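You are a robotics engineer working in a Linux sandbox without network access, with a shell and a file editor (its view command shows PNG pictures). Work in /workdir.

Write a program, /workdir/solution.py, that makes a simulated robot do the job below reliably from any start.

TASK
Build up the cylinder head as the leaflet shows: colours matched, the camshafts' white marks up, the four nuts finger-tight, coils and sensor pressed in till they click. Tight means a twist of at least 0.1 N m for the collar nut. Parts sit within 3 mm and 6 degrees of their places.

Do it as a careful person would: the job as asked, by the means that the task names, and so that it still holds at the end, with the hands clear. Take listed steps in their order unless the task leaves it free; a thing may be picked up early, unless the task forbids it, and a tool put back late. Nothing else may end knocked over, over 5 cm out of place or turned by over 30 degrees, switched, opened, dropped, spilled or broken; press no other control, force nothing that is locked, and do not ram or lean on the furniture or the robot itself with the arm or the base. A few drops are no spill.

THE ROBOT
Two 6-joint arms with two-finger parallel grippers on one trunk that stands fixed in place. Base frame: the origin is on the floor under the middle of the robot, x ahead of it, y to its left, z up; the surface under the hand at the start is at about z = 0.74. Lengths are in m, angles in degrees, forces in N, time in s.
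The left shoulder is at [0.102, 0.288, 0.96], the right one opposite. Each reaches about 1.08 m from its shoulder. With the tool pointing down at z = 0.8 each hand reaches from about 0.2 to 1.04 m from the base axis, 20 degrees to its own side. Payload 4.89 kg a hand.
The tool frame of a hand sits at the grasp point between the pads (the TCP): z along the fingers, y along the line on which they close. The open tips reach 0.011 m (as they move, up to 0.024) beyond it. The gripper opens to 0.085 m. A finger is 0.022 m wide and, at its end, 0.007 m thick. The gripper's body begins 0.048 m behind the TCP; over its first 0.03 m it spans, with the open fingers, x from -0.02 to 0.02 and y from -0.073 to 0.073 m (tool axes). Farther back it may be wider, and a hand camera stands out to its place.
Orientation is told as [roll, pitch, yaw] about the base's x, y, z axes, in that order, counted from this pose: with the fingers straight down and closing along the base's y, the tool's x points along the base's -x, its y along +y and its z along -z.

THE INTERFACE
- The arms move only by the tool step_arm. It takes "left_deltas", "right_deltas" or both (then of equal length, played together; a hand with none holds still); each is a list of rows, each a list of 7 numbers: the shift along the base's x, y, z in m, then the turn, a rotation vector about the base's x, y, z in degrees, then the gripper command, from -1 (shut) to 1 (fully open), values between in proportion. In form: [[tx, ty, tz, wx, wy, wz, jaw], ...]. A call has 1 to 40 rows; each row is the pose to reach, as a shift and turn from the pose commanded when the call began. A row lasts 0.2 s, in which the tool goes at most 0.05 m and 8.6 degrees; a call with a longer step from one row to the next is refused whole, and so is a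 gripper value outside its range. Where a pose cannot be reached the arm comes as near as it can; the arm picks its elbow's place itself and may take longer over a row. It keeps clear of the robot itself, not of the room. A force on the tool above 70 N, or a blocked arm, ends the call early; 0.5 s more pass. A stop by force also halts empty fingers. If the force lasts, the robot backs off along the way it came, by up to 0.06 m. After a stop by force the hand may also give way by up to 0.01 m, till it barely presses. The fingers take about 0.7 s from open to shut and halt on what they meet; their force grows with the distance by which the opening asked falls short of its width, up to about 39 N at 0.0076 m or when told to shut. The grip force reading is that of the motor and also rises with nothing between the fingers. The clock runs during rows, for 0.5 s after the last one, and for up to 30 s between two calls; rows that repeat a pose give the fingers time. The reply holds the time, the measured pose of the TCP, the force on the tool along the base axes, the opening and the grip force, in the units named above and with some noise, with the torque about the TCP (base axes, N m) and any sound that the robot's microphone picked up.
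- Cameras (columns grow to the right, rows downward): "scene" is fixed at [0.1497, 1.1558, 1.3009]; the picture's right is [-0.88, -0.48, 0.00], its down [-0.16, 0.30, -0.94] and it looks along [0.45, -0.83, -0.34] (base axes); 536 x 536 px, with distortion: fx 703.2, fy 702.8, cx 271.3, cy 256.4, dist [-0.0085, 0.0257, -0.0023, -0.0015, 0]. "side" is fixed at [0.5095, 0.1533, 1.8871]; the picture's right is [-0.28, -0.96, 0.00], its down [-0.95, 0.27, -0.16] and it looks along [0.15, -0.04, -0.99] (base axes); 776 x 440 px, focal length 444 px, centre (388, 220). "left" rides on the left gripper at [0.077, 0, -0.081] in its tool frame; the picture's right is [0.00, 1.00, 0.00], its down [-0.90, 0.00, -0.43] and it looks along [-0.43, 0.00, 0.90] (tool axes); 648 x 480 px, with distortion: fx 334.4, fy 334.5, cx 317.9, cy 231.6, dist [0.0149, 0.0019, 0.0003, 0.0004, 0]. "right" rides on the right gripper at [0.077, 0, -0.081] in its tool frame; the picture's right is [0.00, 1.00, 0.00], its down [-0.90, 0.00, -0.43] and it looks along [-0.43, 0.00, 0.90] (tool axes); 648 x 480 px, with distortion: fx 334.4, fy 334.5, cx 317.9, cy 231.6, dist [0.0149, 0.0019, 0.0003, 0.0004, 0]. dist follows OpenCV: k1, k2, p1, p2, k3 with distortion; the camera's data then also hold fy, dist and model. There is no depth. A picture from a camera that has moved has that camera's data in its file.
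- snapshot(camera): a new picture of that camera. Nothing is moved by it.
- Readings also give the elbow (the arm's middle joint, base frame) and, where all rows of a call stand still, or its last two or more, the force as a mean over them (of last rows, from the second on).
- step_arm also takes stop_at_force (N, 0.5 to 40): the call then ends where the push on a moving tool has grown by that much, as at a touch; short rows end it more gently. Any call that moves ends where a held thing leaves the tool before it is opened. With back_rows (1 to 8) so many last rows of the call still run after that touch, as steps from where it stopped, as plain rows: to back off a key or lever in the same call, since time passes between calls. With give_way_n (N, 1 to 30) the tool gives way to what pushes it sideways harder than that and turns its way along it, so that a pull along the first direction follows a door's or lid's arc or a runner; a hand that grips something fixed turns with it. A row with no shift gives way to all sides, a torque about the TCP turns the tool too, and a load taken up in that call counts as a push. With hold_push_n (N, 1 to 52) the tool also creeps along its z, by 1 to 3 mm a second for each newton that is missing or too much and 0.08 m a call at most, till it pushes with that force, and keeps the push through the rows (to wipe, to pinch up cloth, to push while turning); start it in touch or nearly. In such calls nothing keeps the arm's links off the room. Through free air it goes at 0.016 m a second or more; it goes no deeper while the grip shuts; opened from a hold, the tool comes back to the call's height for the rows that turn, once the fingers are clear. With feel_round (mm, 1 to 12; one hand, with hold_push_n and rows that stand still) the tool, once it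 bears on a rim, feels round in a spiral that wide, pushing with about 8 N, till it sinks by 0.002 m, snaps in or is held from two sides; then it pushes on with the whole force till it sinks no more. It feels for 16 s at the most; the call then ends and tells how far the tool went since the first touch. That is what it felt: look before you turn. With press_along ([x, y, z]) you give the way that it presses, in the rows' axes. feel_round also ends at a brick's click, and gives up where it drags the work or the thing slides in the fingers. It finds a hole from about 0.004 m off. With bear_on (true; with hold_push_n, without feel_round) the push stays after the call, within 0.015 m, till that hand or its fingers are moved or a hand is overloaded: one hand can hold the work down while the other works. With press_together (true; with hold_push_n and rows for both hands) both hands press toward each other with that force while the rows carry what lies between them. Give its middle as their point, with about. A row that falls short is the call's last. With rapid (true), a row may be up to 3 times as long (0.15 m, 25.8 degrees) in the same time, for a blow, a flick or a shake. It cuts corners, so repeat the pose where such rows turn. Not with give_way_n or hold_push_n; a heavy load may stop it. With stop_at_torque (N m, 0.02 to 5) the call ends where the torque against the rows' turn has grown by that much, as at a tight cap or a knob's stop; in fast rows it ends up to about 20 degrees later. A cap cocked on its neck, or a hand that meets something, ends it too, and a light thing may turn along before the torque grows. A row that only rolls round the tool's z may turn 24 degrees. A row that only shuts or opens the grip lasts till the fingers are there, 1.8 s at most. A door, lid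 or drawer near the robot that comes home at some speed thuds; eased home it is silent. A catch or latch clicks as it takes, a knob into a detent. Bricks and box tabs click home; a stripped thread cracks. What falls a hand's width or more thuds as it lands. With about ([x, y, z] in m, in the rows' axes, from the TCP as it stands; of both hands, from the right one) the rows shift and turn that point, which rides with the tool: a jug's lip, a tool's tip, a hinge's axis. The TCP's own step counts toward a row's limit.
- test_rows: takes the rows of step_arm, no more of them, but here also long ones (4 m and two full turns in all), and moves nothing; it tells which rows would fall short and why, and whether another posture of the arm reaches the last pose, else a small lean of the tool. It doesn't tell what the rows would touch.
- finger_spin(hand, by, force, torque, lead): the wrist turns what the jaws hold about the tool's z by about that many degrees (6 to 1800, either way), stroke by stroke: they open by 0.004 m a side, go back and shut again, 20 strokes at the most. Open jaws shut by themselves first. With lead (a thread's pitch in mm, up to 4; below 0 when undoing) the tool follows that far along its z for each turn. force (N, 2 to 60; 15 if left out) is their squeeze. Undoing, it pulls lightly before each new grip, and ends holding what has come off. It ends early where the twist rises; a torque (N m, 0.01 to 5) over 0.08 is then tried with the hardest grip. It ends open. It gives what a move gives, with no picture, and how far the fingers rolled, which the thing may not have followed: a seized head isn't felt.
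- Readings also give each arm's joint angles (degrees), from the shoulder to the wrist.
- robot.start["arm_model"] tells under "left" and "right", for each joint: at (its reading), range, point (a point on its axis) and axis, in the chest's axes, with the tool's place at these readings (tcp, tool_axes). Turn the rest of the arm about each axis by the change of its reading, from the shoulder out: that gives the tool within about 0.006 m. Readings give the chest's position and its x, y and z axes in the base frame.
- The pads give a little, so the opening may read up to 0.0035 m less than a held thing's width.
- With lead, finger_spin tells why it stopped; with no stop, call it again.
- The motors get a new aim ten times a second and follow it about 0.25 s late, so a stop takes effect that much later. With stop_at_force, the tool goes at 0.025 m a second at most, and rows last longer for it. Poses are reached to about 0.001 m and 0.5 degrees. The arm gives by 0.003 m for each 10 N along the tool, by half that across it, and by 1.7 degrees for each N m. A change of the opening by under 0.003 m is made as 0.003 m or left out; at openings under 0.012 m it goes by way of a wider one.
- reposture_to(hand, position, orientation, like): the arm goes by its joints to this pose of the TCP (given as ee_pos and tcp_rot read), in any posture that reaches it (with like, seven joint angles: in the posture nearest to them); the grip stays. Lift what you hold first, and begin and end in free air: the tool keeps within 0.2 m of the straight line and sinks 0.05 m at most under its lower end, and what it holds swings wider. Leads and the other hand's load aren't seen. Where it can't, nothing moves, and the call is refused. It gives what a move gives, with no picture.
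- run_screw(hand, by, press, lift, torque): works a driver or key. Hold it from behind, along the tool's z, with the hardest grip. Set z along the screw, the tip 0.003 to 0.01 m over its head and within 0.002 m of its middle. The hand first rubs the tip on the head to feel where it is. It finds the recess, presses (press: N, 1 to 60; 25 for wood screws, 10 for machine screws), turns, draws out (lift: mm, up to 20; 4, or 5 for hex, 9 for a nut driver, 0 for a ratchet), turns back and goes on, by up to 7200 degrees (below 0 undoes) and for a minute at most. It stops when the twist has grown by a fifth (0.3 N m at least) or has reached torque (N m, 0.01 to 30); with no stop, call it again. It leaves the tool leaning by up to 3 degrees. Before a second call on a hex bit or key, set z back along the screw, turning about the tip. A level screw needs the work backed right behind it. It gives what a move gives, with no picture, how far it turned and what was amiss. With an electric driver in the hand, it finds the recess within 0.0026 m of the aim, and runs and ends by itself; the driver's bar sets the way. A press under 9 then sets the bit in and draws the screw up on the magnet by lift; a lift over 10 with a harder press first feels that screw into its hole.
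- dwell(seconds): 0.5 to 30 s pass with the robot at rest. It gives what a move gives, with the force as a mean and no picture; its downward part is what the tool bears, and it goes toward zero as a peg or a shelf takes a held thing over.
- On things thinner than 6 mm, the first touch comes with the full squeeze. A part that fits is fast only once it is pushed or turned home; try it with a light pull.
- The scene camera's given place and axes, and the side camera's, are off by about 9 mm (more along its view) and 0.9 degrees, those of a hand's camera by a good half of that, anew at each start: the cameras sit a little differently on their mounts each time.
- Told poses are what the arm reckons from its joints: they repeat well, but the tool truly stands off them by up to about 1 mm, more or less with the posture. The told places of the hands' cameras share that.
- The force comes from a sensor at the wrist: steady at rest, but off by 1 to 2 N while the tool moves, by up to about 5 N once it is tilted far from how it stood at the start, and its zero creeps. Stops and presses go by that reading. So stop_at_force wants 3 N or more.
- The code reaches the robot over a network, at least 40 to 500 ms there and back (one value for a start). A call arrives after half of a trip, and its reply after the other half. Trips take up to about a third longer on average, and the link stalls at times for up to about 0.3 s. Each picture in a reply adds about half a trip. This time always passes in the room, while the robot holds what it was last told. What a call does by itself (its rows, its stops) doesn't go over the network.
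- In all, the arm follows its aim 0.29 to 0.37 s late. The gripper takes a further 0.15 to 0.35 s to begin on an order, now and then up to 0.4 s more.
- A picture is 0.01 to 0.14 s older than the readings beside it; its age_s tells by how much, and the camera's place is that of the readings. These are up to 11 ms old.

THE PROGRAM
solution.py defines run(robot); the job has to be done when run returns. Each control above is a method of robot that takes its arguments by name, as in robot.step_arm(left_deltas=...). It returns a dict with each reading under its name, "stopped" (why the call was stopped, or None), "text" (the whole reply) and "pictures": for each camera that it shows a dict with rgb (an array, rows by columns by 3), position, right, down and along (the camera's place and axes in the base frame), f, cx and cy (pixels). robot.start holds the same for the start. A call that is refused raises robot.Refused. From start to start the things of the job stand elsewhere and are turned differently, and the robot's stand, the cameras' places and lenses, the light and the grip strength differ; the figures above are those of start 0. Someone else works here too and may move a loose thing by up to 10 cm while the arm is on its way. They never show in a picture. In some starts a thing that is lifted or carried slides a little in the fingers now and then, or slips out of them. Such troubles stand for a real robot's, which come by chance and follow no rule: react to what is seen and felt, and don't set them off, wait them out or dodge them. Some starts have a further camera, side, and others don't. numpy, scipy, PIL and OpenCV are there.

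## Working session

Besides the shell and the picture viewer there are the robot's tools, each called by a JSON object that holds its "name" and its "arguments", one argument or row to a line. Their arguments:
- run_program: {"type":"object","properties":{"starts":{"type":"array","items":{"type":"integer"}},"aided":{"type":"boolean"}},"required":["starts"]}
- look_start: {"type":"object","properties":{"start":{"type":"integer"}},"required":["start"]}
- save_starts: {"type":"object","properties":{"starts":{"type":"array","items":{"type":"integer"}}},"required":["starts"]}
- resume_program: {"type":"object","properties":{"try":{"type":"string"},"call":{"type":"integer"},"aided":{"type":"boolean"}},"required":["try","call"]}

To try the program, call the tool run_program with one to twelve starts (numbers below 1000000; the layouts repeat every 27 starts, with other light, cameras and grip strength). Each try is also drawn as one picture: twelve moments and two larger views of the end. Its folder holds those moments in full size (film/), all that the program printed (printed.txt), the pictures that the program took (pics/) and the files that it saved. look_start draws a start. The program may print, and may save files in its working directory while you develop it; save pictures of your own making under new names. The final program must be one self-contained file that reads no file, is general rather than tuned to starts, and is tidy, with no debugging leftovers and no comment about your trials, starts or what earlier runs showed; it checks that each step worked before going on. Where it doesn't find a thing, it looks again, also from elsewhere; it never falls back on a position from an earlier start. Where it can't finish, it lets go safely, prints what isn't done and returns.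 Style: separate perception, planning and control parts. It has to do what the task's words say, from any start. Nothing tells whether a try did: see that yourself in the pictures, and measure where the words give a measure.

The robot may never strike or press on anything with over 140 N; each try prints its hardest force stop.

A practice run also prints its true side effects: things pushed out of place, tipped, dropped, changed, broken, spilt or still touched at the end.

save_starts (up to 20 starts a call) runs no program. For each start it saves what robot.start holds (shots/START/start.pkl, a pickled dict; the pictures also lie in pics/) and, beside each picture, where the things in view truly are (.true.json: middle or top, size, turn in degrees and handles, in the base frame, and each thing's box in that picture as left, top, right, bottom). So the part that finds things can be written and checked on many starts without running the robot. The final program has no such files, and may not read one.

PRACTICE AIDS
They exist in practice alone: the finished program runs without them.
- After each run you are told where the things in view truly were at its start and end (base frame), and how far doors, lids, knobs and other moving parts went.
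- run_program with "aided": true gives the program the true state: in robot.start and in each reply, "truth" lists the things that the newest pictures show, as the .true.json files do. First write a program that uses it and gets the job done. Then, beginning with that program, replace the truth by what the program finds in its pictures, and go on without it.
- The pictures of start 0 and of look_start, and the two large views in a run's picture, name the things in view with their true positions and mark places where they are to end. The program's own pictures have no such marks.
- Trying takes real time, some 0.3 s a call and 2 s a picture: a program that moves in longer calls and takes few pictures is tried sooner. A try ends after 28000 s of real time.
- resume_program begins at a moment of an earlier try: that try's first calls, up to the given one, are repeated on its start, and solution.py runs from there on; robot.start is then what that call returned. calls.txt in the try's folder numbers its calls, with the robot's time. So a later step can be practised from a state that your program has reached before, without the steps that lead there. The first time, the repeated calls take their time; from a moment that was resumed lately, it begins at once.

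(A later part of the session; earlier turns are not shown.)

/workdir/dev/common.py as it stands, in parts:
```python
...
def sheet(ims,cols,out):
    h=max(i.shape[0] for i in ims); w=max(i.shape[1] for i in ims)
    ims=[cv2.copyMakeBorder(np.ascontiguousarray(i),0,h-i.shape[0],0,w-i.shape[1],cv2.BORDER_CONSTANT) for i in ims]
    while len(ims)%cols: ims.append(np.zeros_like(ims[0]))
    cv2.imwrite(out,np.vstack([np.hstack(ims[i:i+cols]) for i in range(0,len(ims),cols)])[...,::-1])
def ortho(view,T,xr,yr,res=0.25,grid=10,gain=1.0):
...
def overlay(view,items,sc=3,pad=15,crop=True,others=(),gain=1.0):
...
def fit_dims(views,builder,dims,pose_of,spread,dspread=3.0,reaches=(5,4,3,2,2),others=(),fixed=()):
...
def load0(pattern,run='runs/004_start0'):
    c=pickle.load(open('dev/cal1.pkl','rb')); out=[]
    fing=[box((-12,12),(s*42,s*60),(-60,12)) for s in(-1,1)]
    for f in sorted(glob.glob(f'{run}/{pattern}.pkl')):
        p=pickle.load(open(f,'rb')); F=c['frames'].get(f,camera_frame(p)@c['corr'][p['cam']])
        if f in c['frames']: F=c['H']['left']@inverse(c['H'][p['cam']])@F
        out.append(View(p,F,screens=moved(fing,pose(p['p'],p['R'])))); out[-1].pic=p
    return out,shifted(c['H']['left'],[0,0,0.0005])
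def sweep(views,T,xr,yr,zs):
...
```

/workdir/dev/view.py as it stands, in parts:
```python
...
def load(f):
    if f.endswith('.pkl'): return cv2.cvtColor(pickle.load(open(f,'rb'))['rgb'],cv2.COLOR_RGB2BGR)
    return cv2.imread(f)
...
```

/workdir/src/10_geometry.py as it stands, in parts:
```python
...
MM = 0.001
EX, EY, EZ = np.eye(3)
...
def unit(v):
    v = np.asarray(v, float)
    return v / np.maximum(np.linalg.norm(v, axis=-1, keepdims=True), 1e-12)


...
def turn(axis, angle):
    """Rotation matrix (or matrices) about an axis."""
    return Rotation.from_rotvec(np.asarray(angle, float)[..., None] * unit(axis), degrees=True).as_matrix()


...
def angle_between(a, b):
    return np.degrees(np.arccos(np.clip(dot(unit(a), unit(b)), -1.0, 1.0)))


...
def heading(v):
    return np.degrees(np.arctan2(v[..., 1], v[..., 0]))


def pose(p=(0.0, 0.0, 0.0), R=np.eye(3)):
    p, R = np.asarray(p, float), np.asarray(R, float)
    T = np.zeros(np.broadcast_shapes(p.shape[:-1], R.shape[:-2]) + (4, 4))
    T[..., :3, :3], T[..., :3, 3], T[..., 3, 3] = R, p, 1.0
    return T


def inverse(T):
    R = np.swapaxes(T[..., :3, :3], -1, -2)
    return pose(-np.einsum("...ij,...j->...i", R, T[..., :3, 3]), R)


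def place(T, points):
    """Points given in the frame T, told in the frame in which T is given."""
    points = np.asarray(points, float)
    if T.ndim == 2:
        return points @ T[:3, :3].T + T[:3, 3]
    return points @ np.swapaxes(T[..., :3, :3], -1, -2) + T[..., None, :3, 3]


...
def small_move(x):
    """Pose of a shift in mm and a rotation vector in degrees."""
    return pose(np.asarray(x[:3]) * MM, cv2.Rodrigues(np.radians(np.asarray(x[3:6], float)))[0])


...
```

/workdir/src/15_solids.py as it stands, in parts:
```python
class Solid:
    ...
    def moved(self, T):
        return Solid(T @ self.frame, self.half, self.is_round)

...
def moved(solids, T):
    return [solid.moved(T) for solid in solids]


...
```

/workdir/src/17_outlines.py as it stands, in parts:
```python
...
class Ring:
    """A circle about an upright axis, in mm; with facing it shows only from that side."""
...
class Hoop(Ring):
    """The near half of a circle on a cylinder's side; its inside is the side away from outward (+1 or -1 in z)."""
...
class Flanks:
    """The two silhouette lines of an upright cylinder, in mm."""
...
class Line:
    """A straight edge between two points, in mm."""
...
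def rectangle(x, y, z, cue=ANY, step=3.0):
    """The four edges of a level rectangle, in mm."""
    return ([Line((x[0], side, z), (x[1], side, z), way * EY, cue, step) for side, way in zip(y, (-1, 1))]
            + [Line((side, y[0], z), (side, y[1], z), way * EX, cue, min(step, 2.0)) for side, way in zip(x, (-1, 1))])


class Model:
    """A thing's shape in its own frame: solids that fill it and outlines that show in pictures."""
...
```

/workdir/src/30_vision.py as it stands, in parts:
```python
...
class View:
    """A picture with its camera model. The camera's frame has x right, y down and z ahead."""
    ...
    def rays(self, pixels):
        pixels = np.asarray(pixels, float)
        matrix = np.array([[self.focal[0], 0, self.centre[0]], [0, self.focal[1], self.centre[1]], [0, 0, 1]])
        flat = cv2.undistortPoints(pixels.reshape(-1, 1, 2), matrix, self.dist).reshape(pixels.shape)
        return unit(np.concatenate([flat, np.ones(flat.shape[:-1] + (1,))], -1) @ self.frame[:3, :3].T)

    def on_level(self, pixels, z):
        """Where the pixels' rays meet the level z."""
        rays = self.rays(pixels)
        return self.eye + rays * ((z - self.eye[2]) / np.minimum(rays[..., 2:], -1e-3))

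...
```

View /workdir/pics/a.png

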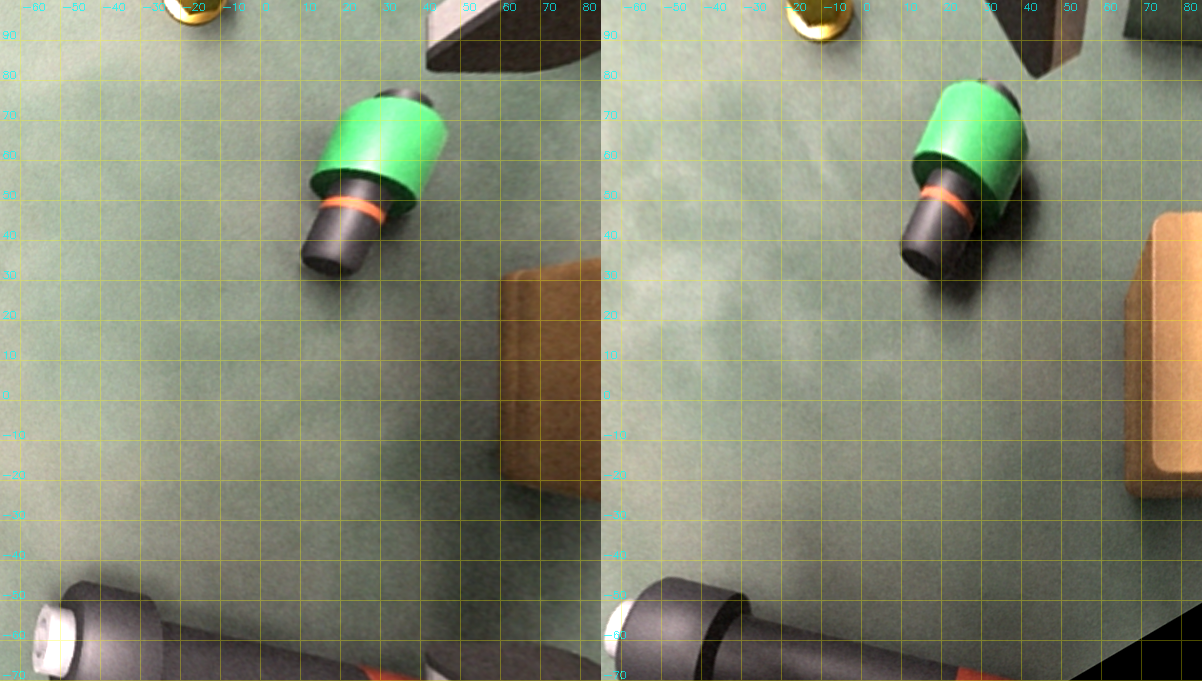

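View /workdir/pics/b.png

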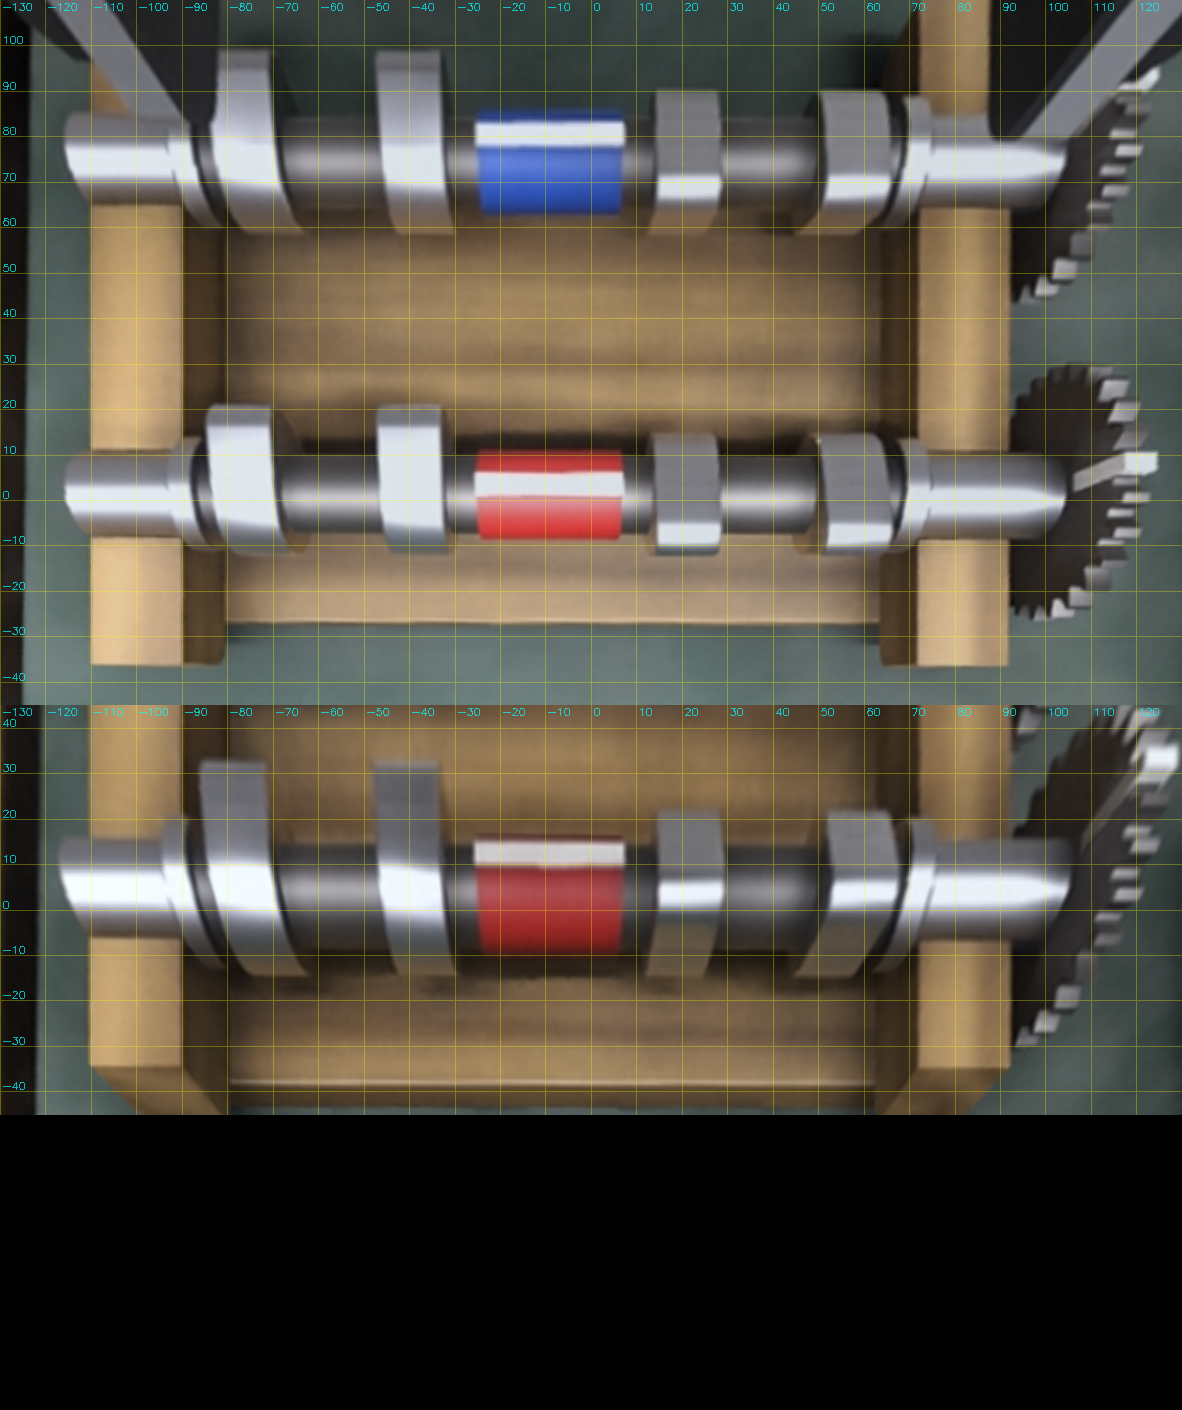

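```bash
cd /workdir; cat > dev/m_parts1.py <<'E'
exec(open('dev/common.py').read())
pv,H=load0('p_[0-5]'); cv,_=load0('c_*'); bv,_=load0('p_[6-9]'); hv,_=load0('h_*')
lie=lambda p,yaw,pitch=0:pose(p,turn(EZ,yaw)@turn(EY,90-pitch)@turn(EZ,180))
ims=[]
def sensor(rs,z1,z2,R,rn,z3,zo1,zo2,ro,z0,r0):
    return Model([rod(rs,z0+2,z1),rod(r0,z0,z0+2),rod(R,z1,z2),rod(rn,z2,z3)],[Flanks(rs,4,12),Flanks(R,z1+1,z2-1,GREEN,1.9),Ring(R,z1,ANY),Ring(R,z2,ANY),Ring(rn,z3),Ring(r0,z0),Hoop(ro,zo1,-1,RED),Hoop(ro,zo2,1,RED)])
T0=lie([0.667,-0.266,0.752],66)
d,T=fit_dims(pv,sensor,dict(rs=7.5,z1=20,z2=40,R=12,rn=7,z3=45,zo1=14,zo2=16.5,ro=7.7,z0=0,r0=6.5),lambda x:T0@small_move([*x,0]),[5,5,5,10,10],reaches=(7,6,5,4,3,2,2),fixed=('z1',)); print(T[:3,3]*1000,T[:3,2])
ims+=[overlay(v,[(sensor(**d),T)],4,gain=1.4) for v in pv[:3]]
def coil(z0,rb,z1,r,z2,R,z3,rt,z4):
    return Model([rod(rb,z0,z1),rod(r,z1,z2),rod(R,z2,z3),rod(rt,z3,z4)],[Flanks(rb,3,15,RED),Ring(rb,z0),Hoop(rb,z1,1,RED),Flanks(r,20,70,DARK),Flanks(R,80,92,DARK),Ring(R,z2),Ring(R,z3),Ring(rt,z4)])
T0=lie([0.692,-0.379,0.7495],169.5,3)
d,T=fit_dims(pv,coil,dict(z0=0,rb=9.5,z1=17,r=9.5,z2=76,R=14,z3=94,rt=7.5,z4=100),lambda x:T0@small_move([*x,0]),[5,5,5,10,10],reaches=(9,8,7,6,5,4,3,2,2),fixed=('z0',)); print(T[:3,3]*1000,T[:3,2])
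ims+=[overlay(v,[(coil(**d),T)],2,gain=1.4) for v in pv[1:4]]
def cam(rb,zb,ws,xs,rj,c0,c1,rc,ze,s0,s1,rs,wm):
    return Model([rod(rb,-zb,zb),rod(rj,ze,s0),rod(rc,c0,c1),rod(rc,-c1,-c0),rod(rs-3,s0,s1)]+[rod(11,z-6,z+6) for z in(-62,-28,28,62)],
      [Flanks(rb,-13,13,RED),Hoop(rb,-zb,-1,RED),Hoop(rb,zb,1,RED),Line((xs,-ws,-14),(xs,-ws,14),EY,RED,1.9),Line((xs,ws,-14),(xs,ws,14),-EY,RED,1.9),
       Flanks(rj,82,98),Flanks(rj,-98,-82),Hoop(rc,c0,1),Hoop(rc,c1,1),Hoop(rc,-c0,1),Hoop(rc,-c1,1),Ring(rj,ze),
       Line((rs,-wm,s0),(rs,wm,s0),-EZ,LIGHT,0.9),Line((rs,-wm,s1),(rs,wm,s1),EZ,LIGHT,0.9),Line((rs,-wm,s0),(rs,-wm,s1),-EY,LIGHT,1.3),Line((rs,wm,s0),(rs,wm,s1),EY,LIGHT,1.3)])
T0=lie([0.783,0.314,0.773],-89)
d,T=fit_dims(cv,cam,dict(rb=9,zb=15,ws=2.5,xs=9.2,rj=8.5,c0=75,c1=79,rc=11.5,ze=-102,s0=106,s1=112,rs=25,wm=2),lambda x:T0@small_move(x),[5,5,5,10,10,10],reaches=(4,3,2,2)); print(T[:3,3]*1000,T[:3,2],T[:3,0])
sheet(ims,3,'pics/a.png')
ims=[overlay(v,[(cam(**d),T)],2) for v in cv[:1]]
def tap(R,rd,zd): return Model([rod(R,-24,0)],[Ring(R,0,LIGHT),Ring(rd,zd,RED),Flanks(R,-22,-2)])
def tapb(R,rd,zd): return Model([rod(R,-24,0)],[Ring(R,0,LIGHT),Ring(rd,zd,BLUE),Flanks(R,-22,-2)])
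hl=[v for v in hv if v.pic['cam']=='left']; hr=[v for v in hv if v.pic['cam']=='right']
for p,m,dd in(([0.651,0.185,0.764],tap,dict(R=12.5,rd=7.5,zd=0)),([0.661,0.016,0.764],tap,dict(R=12.5,rd=7.5,zd=0)),([0.635,-0.077,0.764],tapb,dict(R=14,rd=8.5,zd=0))):
    d,T=fit_dims(hl,m,dd,lambda x:pose(np.array(p)+x*MM),[5,5,5],others=moved([box((-107,107),(-82,82),(-66,0))],H))
def bridge(hx,hy,rh,yh): return Model([box((-hx,hx),(-hy,hy),(-20,0))],rectangle((-hx,hx),(-hy,hy),0,ANY,2.9)+[Ring(rh,0,DARK,0,y,12) for y in(-yh,yh)])
d,T=fit_dims(bv,bridge,dict(hx=10,hy=73,rh=4.5,yh=60),lambda x:pose(np.array([0.79,-0.2,0.76])+x[:3]*MM,turn(EZ,-98+x[3])),[5,5,5,3])
def hexo(r,z): 
    P=[(r/np.cos(np.pi/6)*np.cos(a),r/np.cos(np.pi/6)*np.sin(a),z) for a in np.radians(np.arange(7)*60+30)]
    return [Line(a,b,np.add(a,b)*[1,1,0],ANY,1.6) for a,b in zip(P,P[1:])]
def nut(rf,rh,R,zc): return Model([rod(rf,zc,0),rod(R,-14,zc)],hexo(rf,0)+[Ring(rh,0,DARK,count=12),Ring(R,zc,YELLOW)])
for y0 in(0,30):
  d,T=fit_dims(pv,nut,dict(rf=6.5,rh=3.5,R=8.5,zc=-12),lambda x:pose(np.array([0.636,-0.193,0.754])+x[:3]*MM,turn(EZ,-139+y0+x[3])),[5,5,5,10],reaches=(3,3,2,2))
  ims+=[overlay(v,[(nut(**d),T)],6) for v in pv[:1]]
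ims.append(ortho(bv[1],pose([0.79,-0.29,0.78]),(-90,90),(-50,50),0.4)); ims.append(ortho(bv[2],pose([0.79,-0.29,0.78]),(-90,90),(-50,50),0.4))
cv2.imwrite('pics/b.png',np.hstack([np.pad(i,((0,260-min(260,len(i))),(0,0),(0,0)))[:260] for i in ims[1:]])[...,::-1])
print(sweep(bv,pose([0.79,-0.29,0.74]),(-70,70),(-30,30),np.arange(20,60,1.))[0])
E
time python3 dev/m_parts1.py
```

```text
{'rs': 7.0, 'z1': 20.0, 'z2': 38.06, 'R': 11.72, 'rn': 6.39, 'z3': 43.97, 'zo1': 12.55, 'zo2': 15.43, 'ro': 7.26, 'z0': 0.06, 'r0': 5.59} x [ 0.78 -1.06 -1.68 -0.49  0.23] px 0.3
[ 665.35 -267.1   752.78] [0.41 0.91 0.  ]
{'z0': 0.0, 'rb': 9.82, 'z1': 20.96, 'r': 9.75, 'z2': 76.63, 'R': 14.92, 'z3': 93.71, 'rt': 7.53, 'z4': 100.75} x [ 1.18 -1.95 -0.39 -3.49  0.57] px 0.34
[ 692.09 -381.    750.66] [-0.97  0.24  0.06]
{'rb': 9.2, 'zb': 15.29, 'ws': 2.62, 'xs': 9.74, 'rj': 9.46, 'c0': 73.2, 'c1': 79.01, 'rc': 10.89, 'ze': -99.81, 's0': 106.35, 's1': 112.44, 'rs': 27.29, 'wm': 1.96} x [-0.51 -0.69 -0.01 -0.09 -0.01  0.01] px 0.27
[783.69 314.03 772.49] [ 0.02 -1.   -0.  ] [-0. -0.  1.]
{'R': 12.28, 'rd': 7.06, 'zd': 0.25} x [0.52 1.53 0.75] px 0.23
{'R': 12.15, 'rd': 7.12, 'zd': 0.06} x [1.3  1.29 0.74] px 0.14
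{'R': 13.72, 'rd': 7.98, 'zd': 0.28} x [1.21 1.03 0.57] px 0.19
{'hx': 9.84, 'hy': 71.29, 'rh': 4.05, 'yh': 60.16} x [0.69 0.17 0.41 0.41] px 0.18
{'rf': 6.69, 'rh': 3.91, 'R': 8.79, 'zc': -13.07} x [ 0.62  0.45  0.89 -0.33] px 0.3
{'rf': 6.75, 'rh': 3.91, 'R': 8.8, 'zc': -13.14} x [ 0.5   0.56  0.83 -2.05] px 0.51
32.0
real	0m3.374s
user	0m3.429s
sys	0m0.176s
```

View /workdir/pics/a.png

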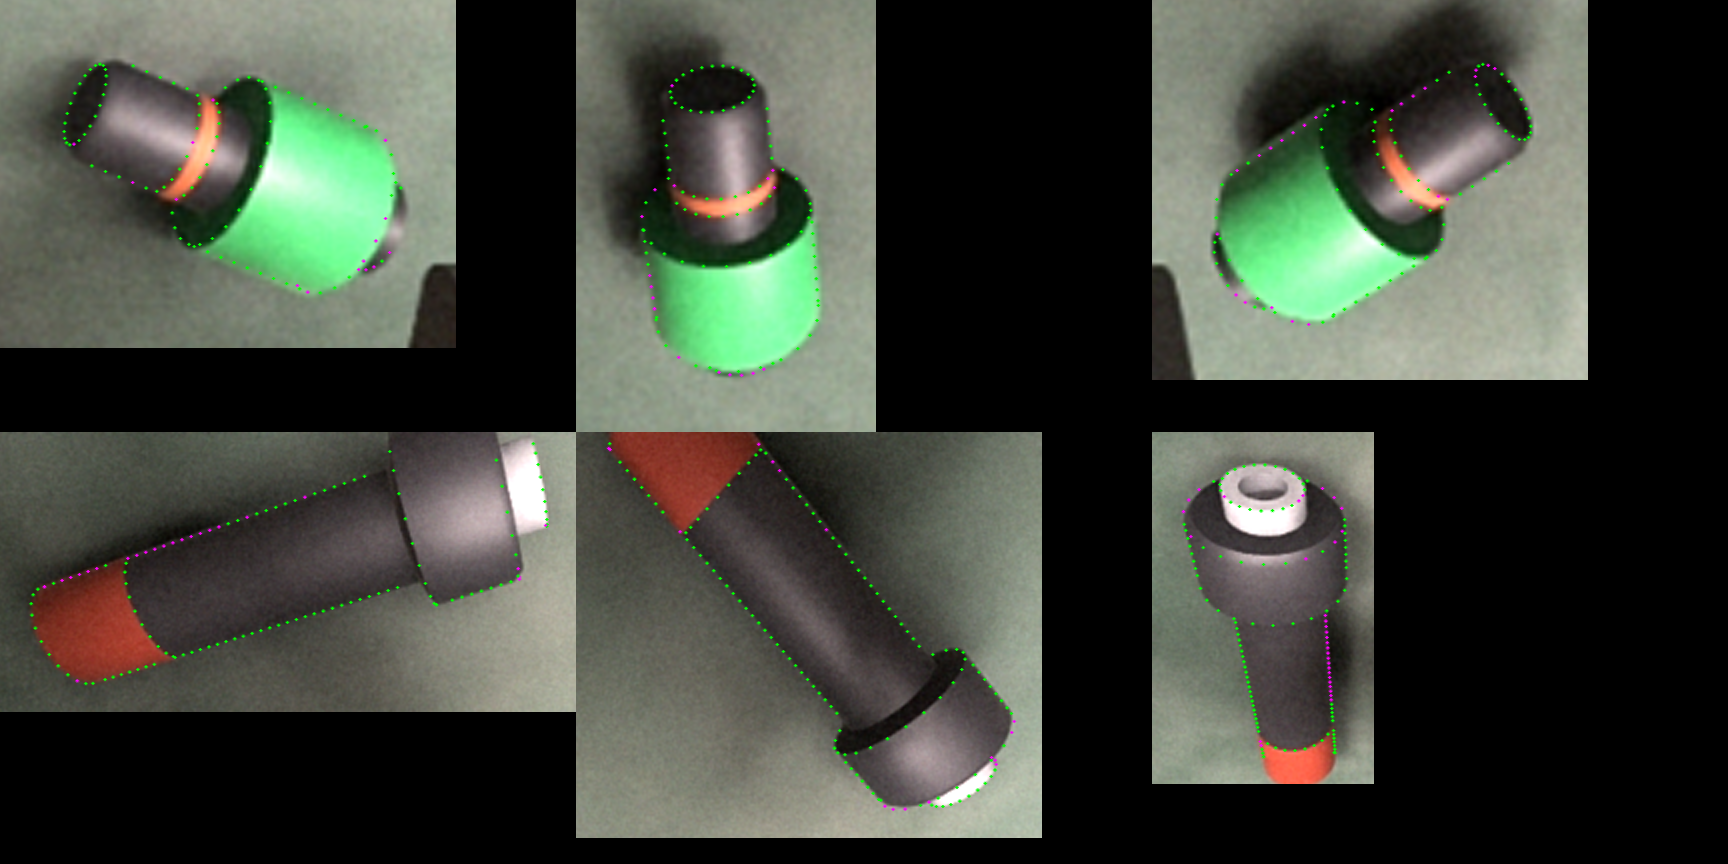

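View /workdir/pics/b.png

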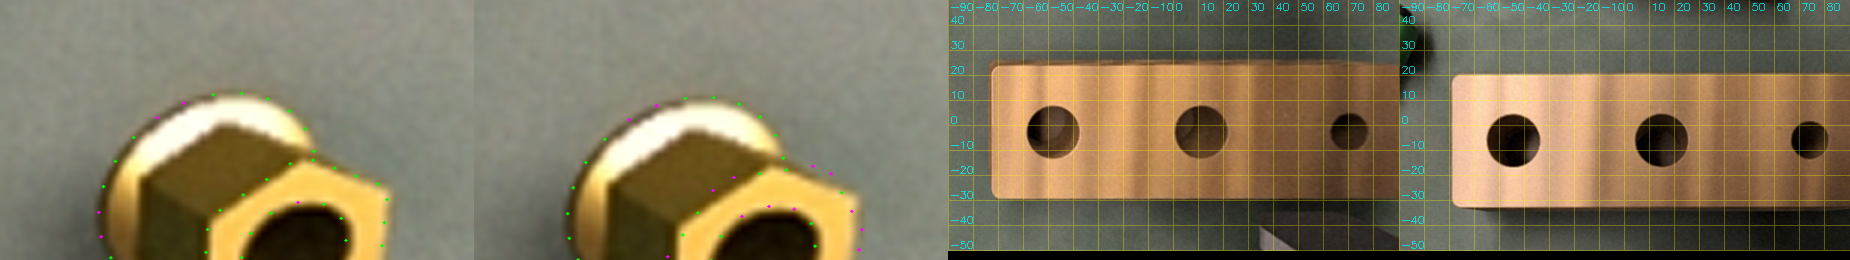

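```bash
cd /workdir
cat > dev/m_parts2.py <<'E'
exec(open('dev/common.py').read())
gv,H=load0('g_*'); bv,_=load0('p_[6-9]'); hv,_=load0('h_*'); cv,_=load0('c_*')
ims=[]
for i,ax in((0,'x'),(1,'y'),(2,'y')):
    T=pose(*gv[i].pic['other']); R=np.array([EX,-EZ,EY]).T if ax=='x' else np.array([EY,-EZ,-EX]).T
    ims.append(ortho(gv[i],T@pose(R=R),(-70,110) if ax=='x' else (-80,80),(-30,150),0.33,gain=1.6))
sheet(ims,3,'pics/a.png')
def block(hx,hy,x1,x2,x3,r1,r3): return Model([box((-hx,hx),(-hy,hy),(-32,0))],rectangle((-hx,hx),(-hy,hy),0,ANY,2.9)+[Ring(r1,0,DARK,x1),Ring(r1,0,DARK,x2),Ring(r3,0,DARK,x3)])
d,T=fit_dims(bv,block,dict(hx=87,hy=28,x1=-62,x2=0,x3=62,r1=11,r3=8),lambda x:pose(np.array([0.802,-0.294,0.772])+x[:3]*MM,turn(EZ,x[3])),[5,5,5,3],reaches=(7,6,5,4,3,2,2))
ims=[overlay(bv[1],[(block(**d),T)],1)]
def cr(x0,x1,y): return Model([],rectangle((x0,x1),(-y,y),0)+rectangle((-x1,-x0),(-y,y),0))
d,T=fit_dims(cv,cr,dict(x0=80,x1=100,y=72),lambda x:pose(np.array([0.8195,0.3145,0.7725])+x[:3]*MM,turn(EZ,-89+x[3])),[5,5,5,3])
ims.append(ortho(cv[0],T@pose([0,0,-0.024]),(-110,110),(-80,80),0.5))
for v in (hv[1],hv[13+11]):
    ims.append(ortho(v,H@pose([0.09,-0.06,0],turn(EZ,heading(place(inverse(H),v.eye)-np.array([0.09,-0.06,0]))+90)@turn(EX,90)),(-20,20),(10,75),0.2,5))
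lv=View(pickle.load(open('runs/003_start0/leaf0.pkl','rb'))); lv.frame=lv.told@pickle.load(open('dev/cal1.pkl','rb'))['corr']['left']
flip=lambda u,v:np.array([647.25-u/2,479.25-v/2])
a,b=lv.on_level(flip(286,665),0.74),lv.on_level(flip(1075,887),0.74); print(a*1000,b*1000,np.linalg.norm(a-b))
e=unit(b-a); r=lv.rays(flip(1247,180)); c=lv.eye+r*((b-lv.eye)@e)/(r@e); print(c*1000,np.linalg.norm(c-b),angle_between(c-b,EZ))
cv2.imwrite('pics/b.png',np.hstack([np.pad(i,((0,340-min(340,len(i))),(0,0),(0,0)))[:340] for i in ims])[...,::-1])
E
time python3 dev/m_parts2.py
```

```text
{'hx': 87.98, 'hy': 28.02, 'x1': -62.1, 'x2': -0.04, 'x3': 62.03, 'r1': 10.89, 'r3': 7.64} x [ 3.58 -0.5   0.41  0.09] px 0.2
{'x0': 80.12, 'x1': 100.03, 'y': 73.38} x [ 0.46  0.17  0.28 -0.06] px 0.32
[1092.59  347.09  740.  ] [968.03 -65.3  740.  ] 0.4307936836427449
[1113.52 -109.24 1005.84] 0.30621671888862173 29.755969374155377
real	0m1.012s
user	0m1.041s
sys	0m0.171s
```

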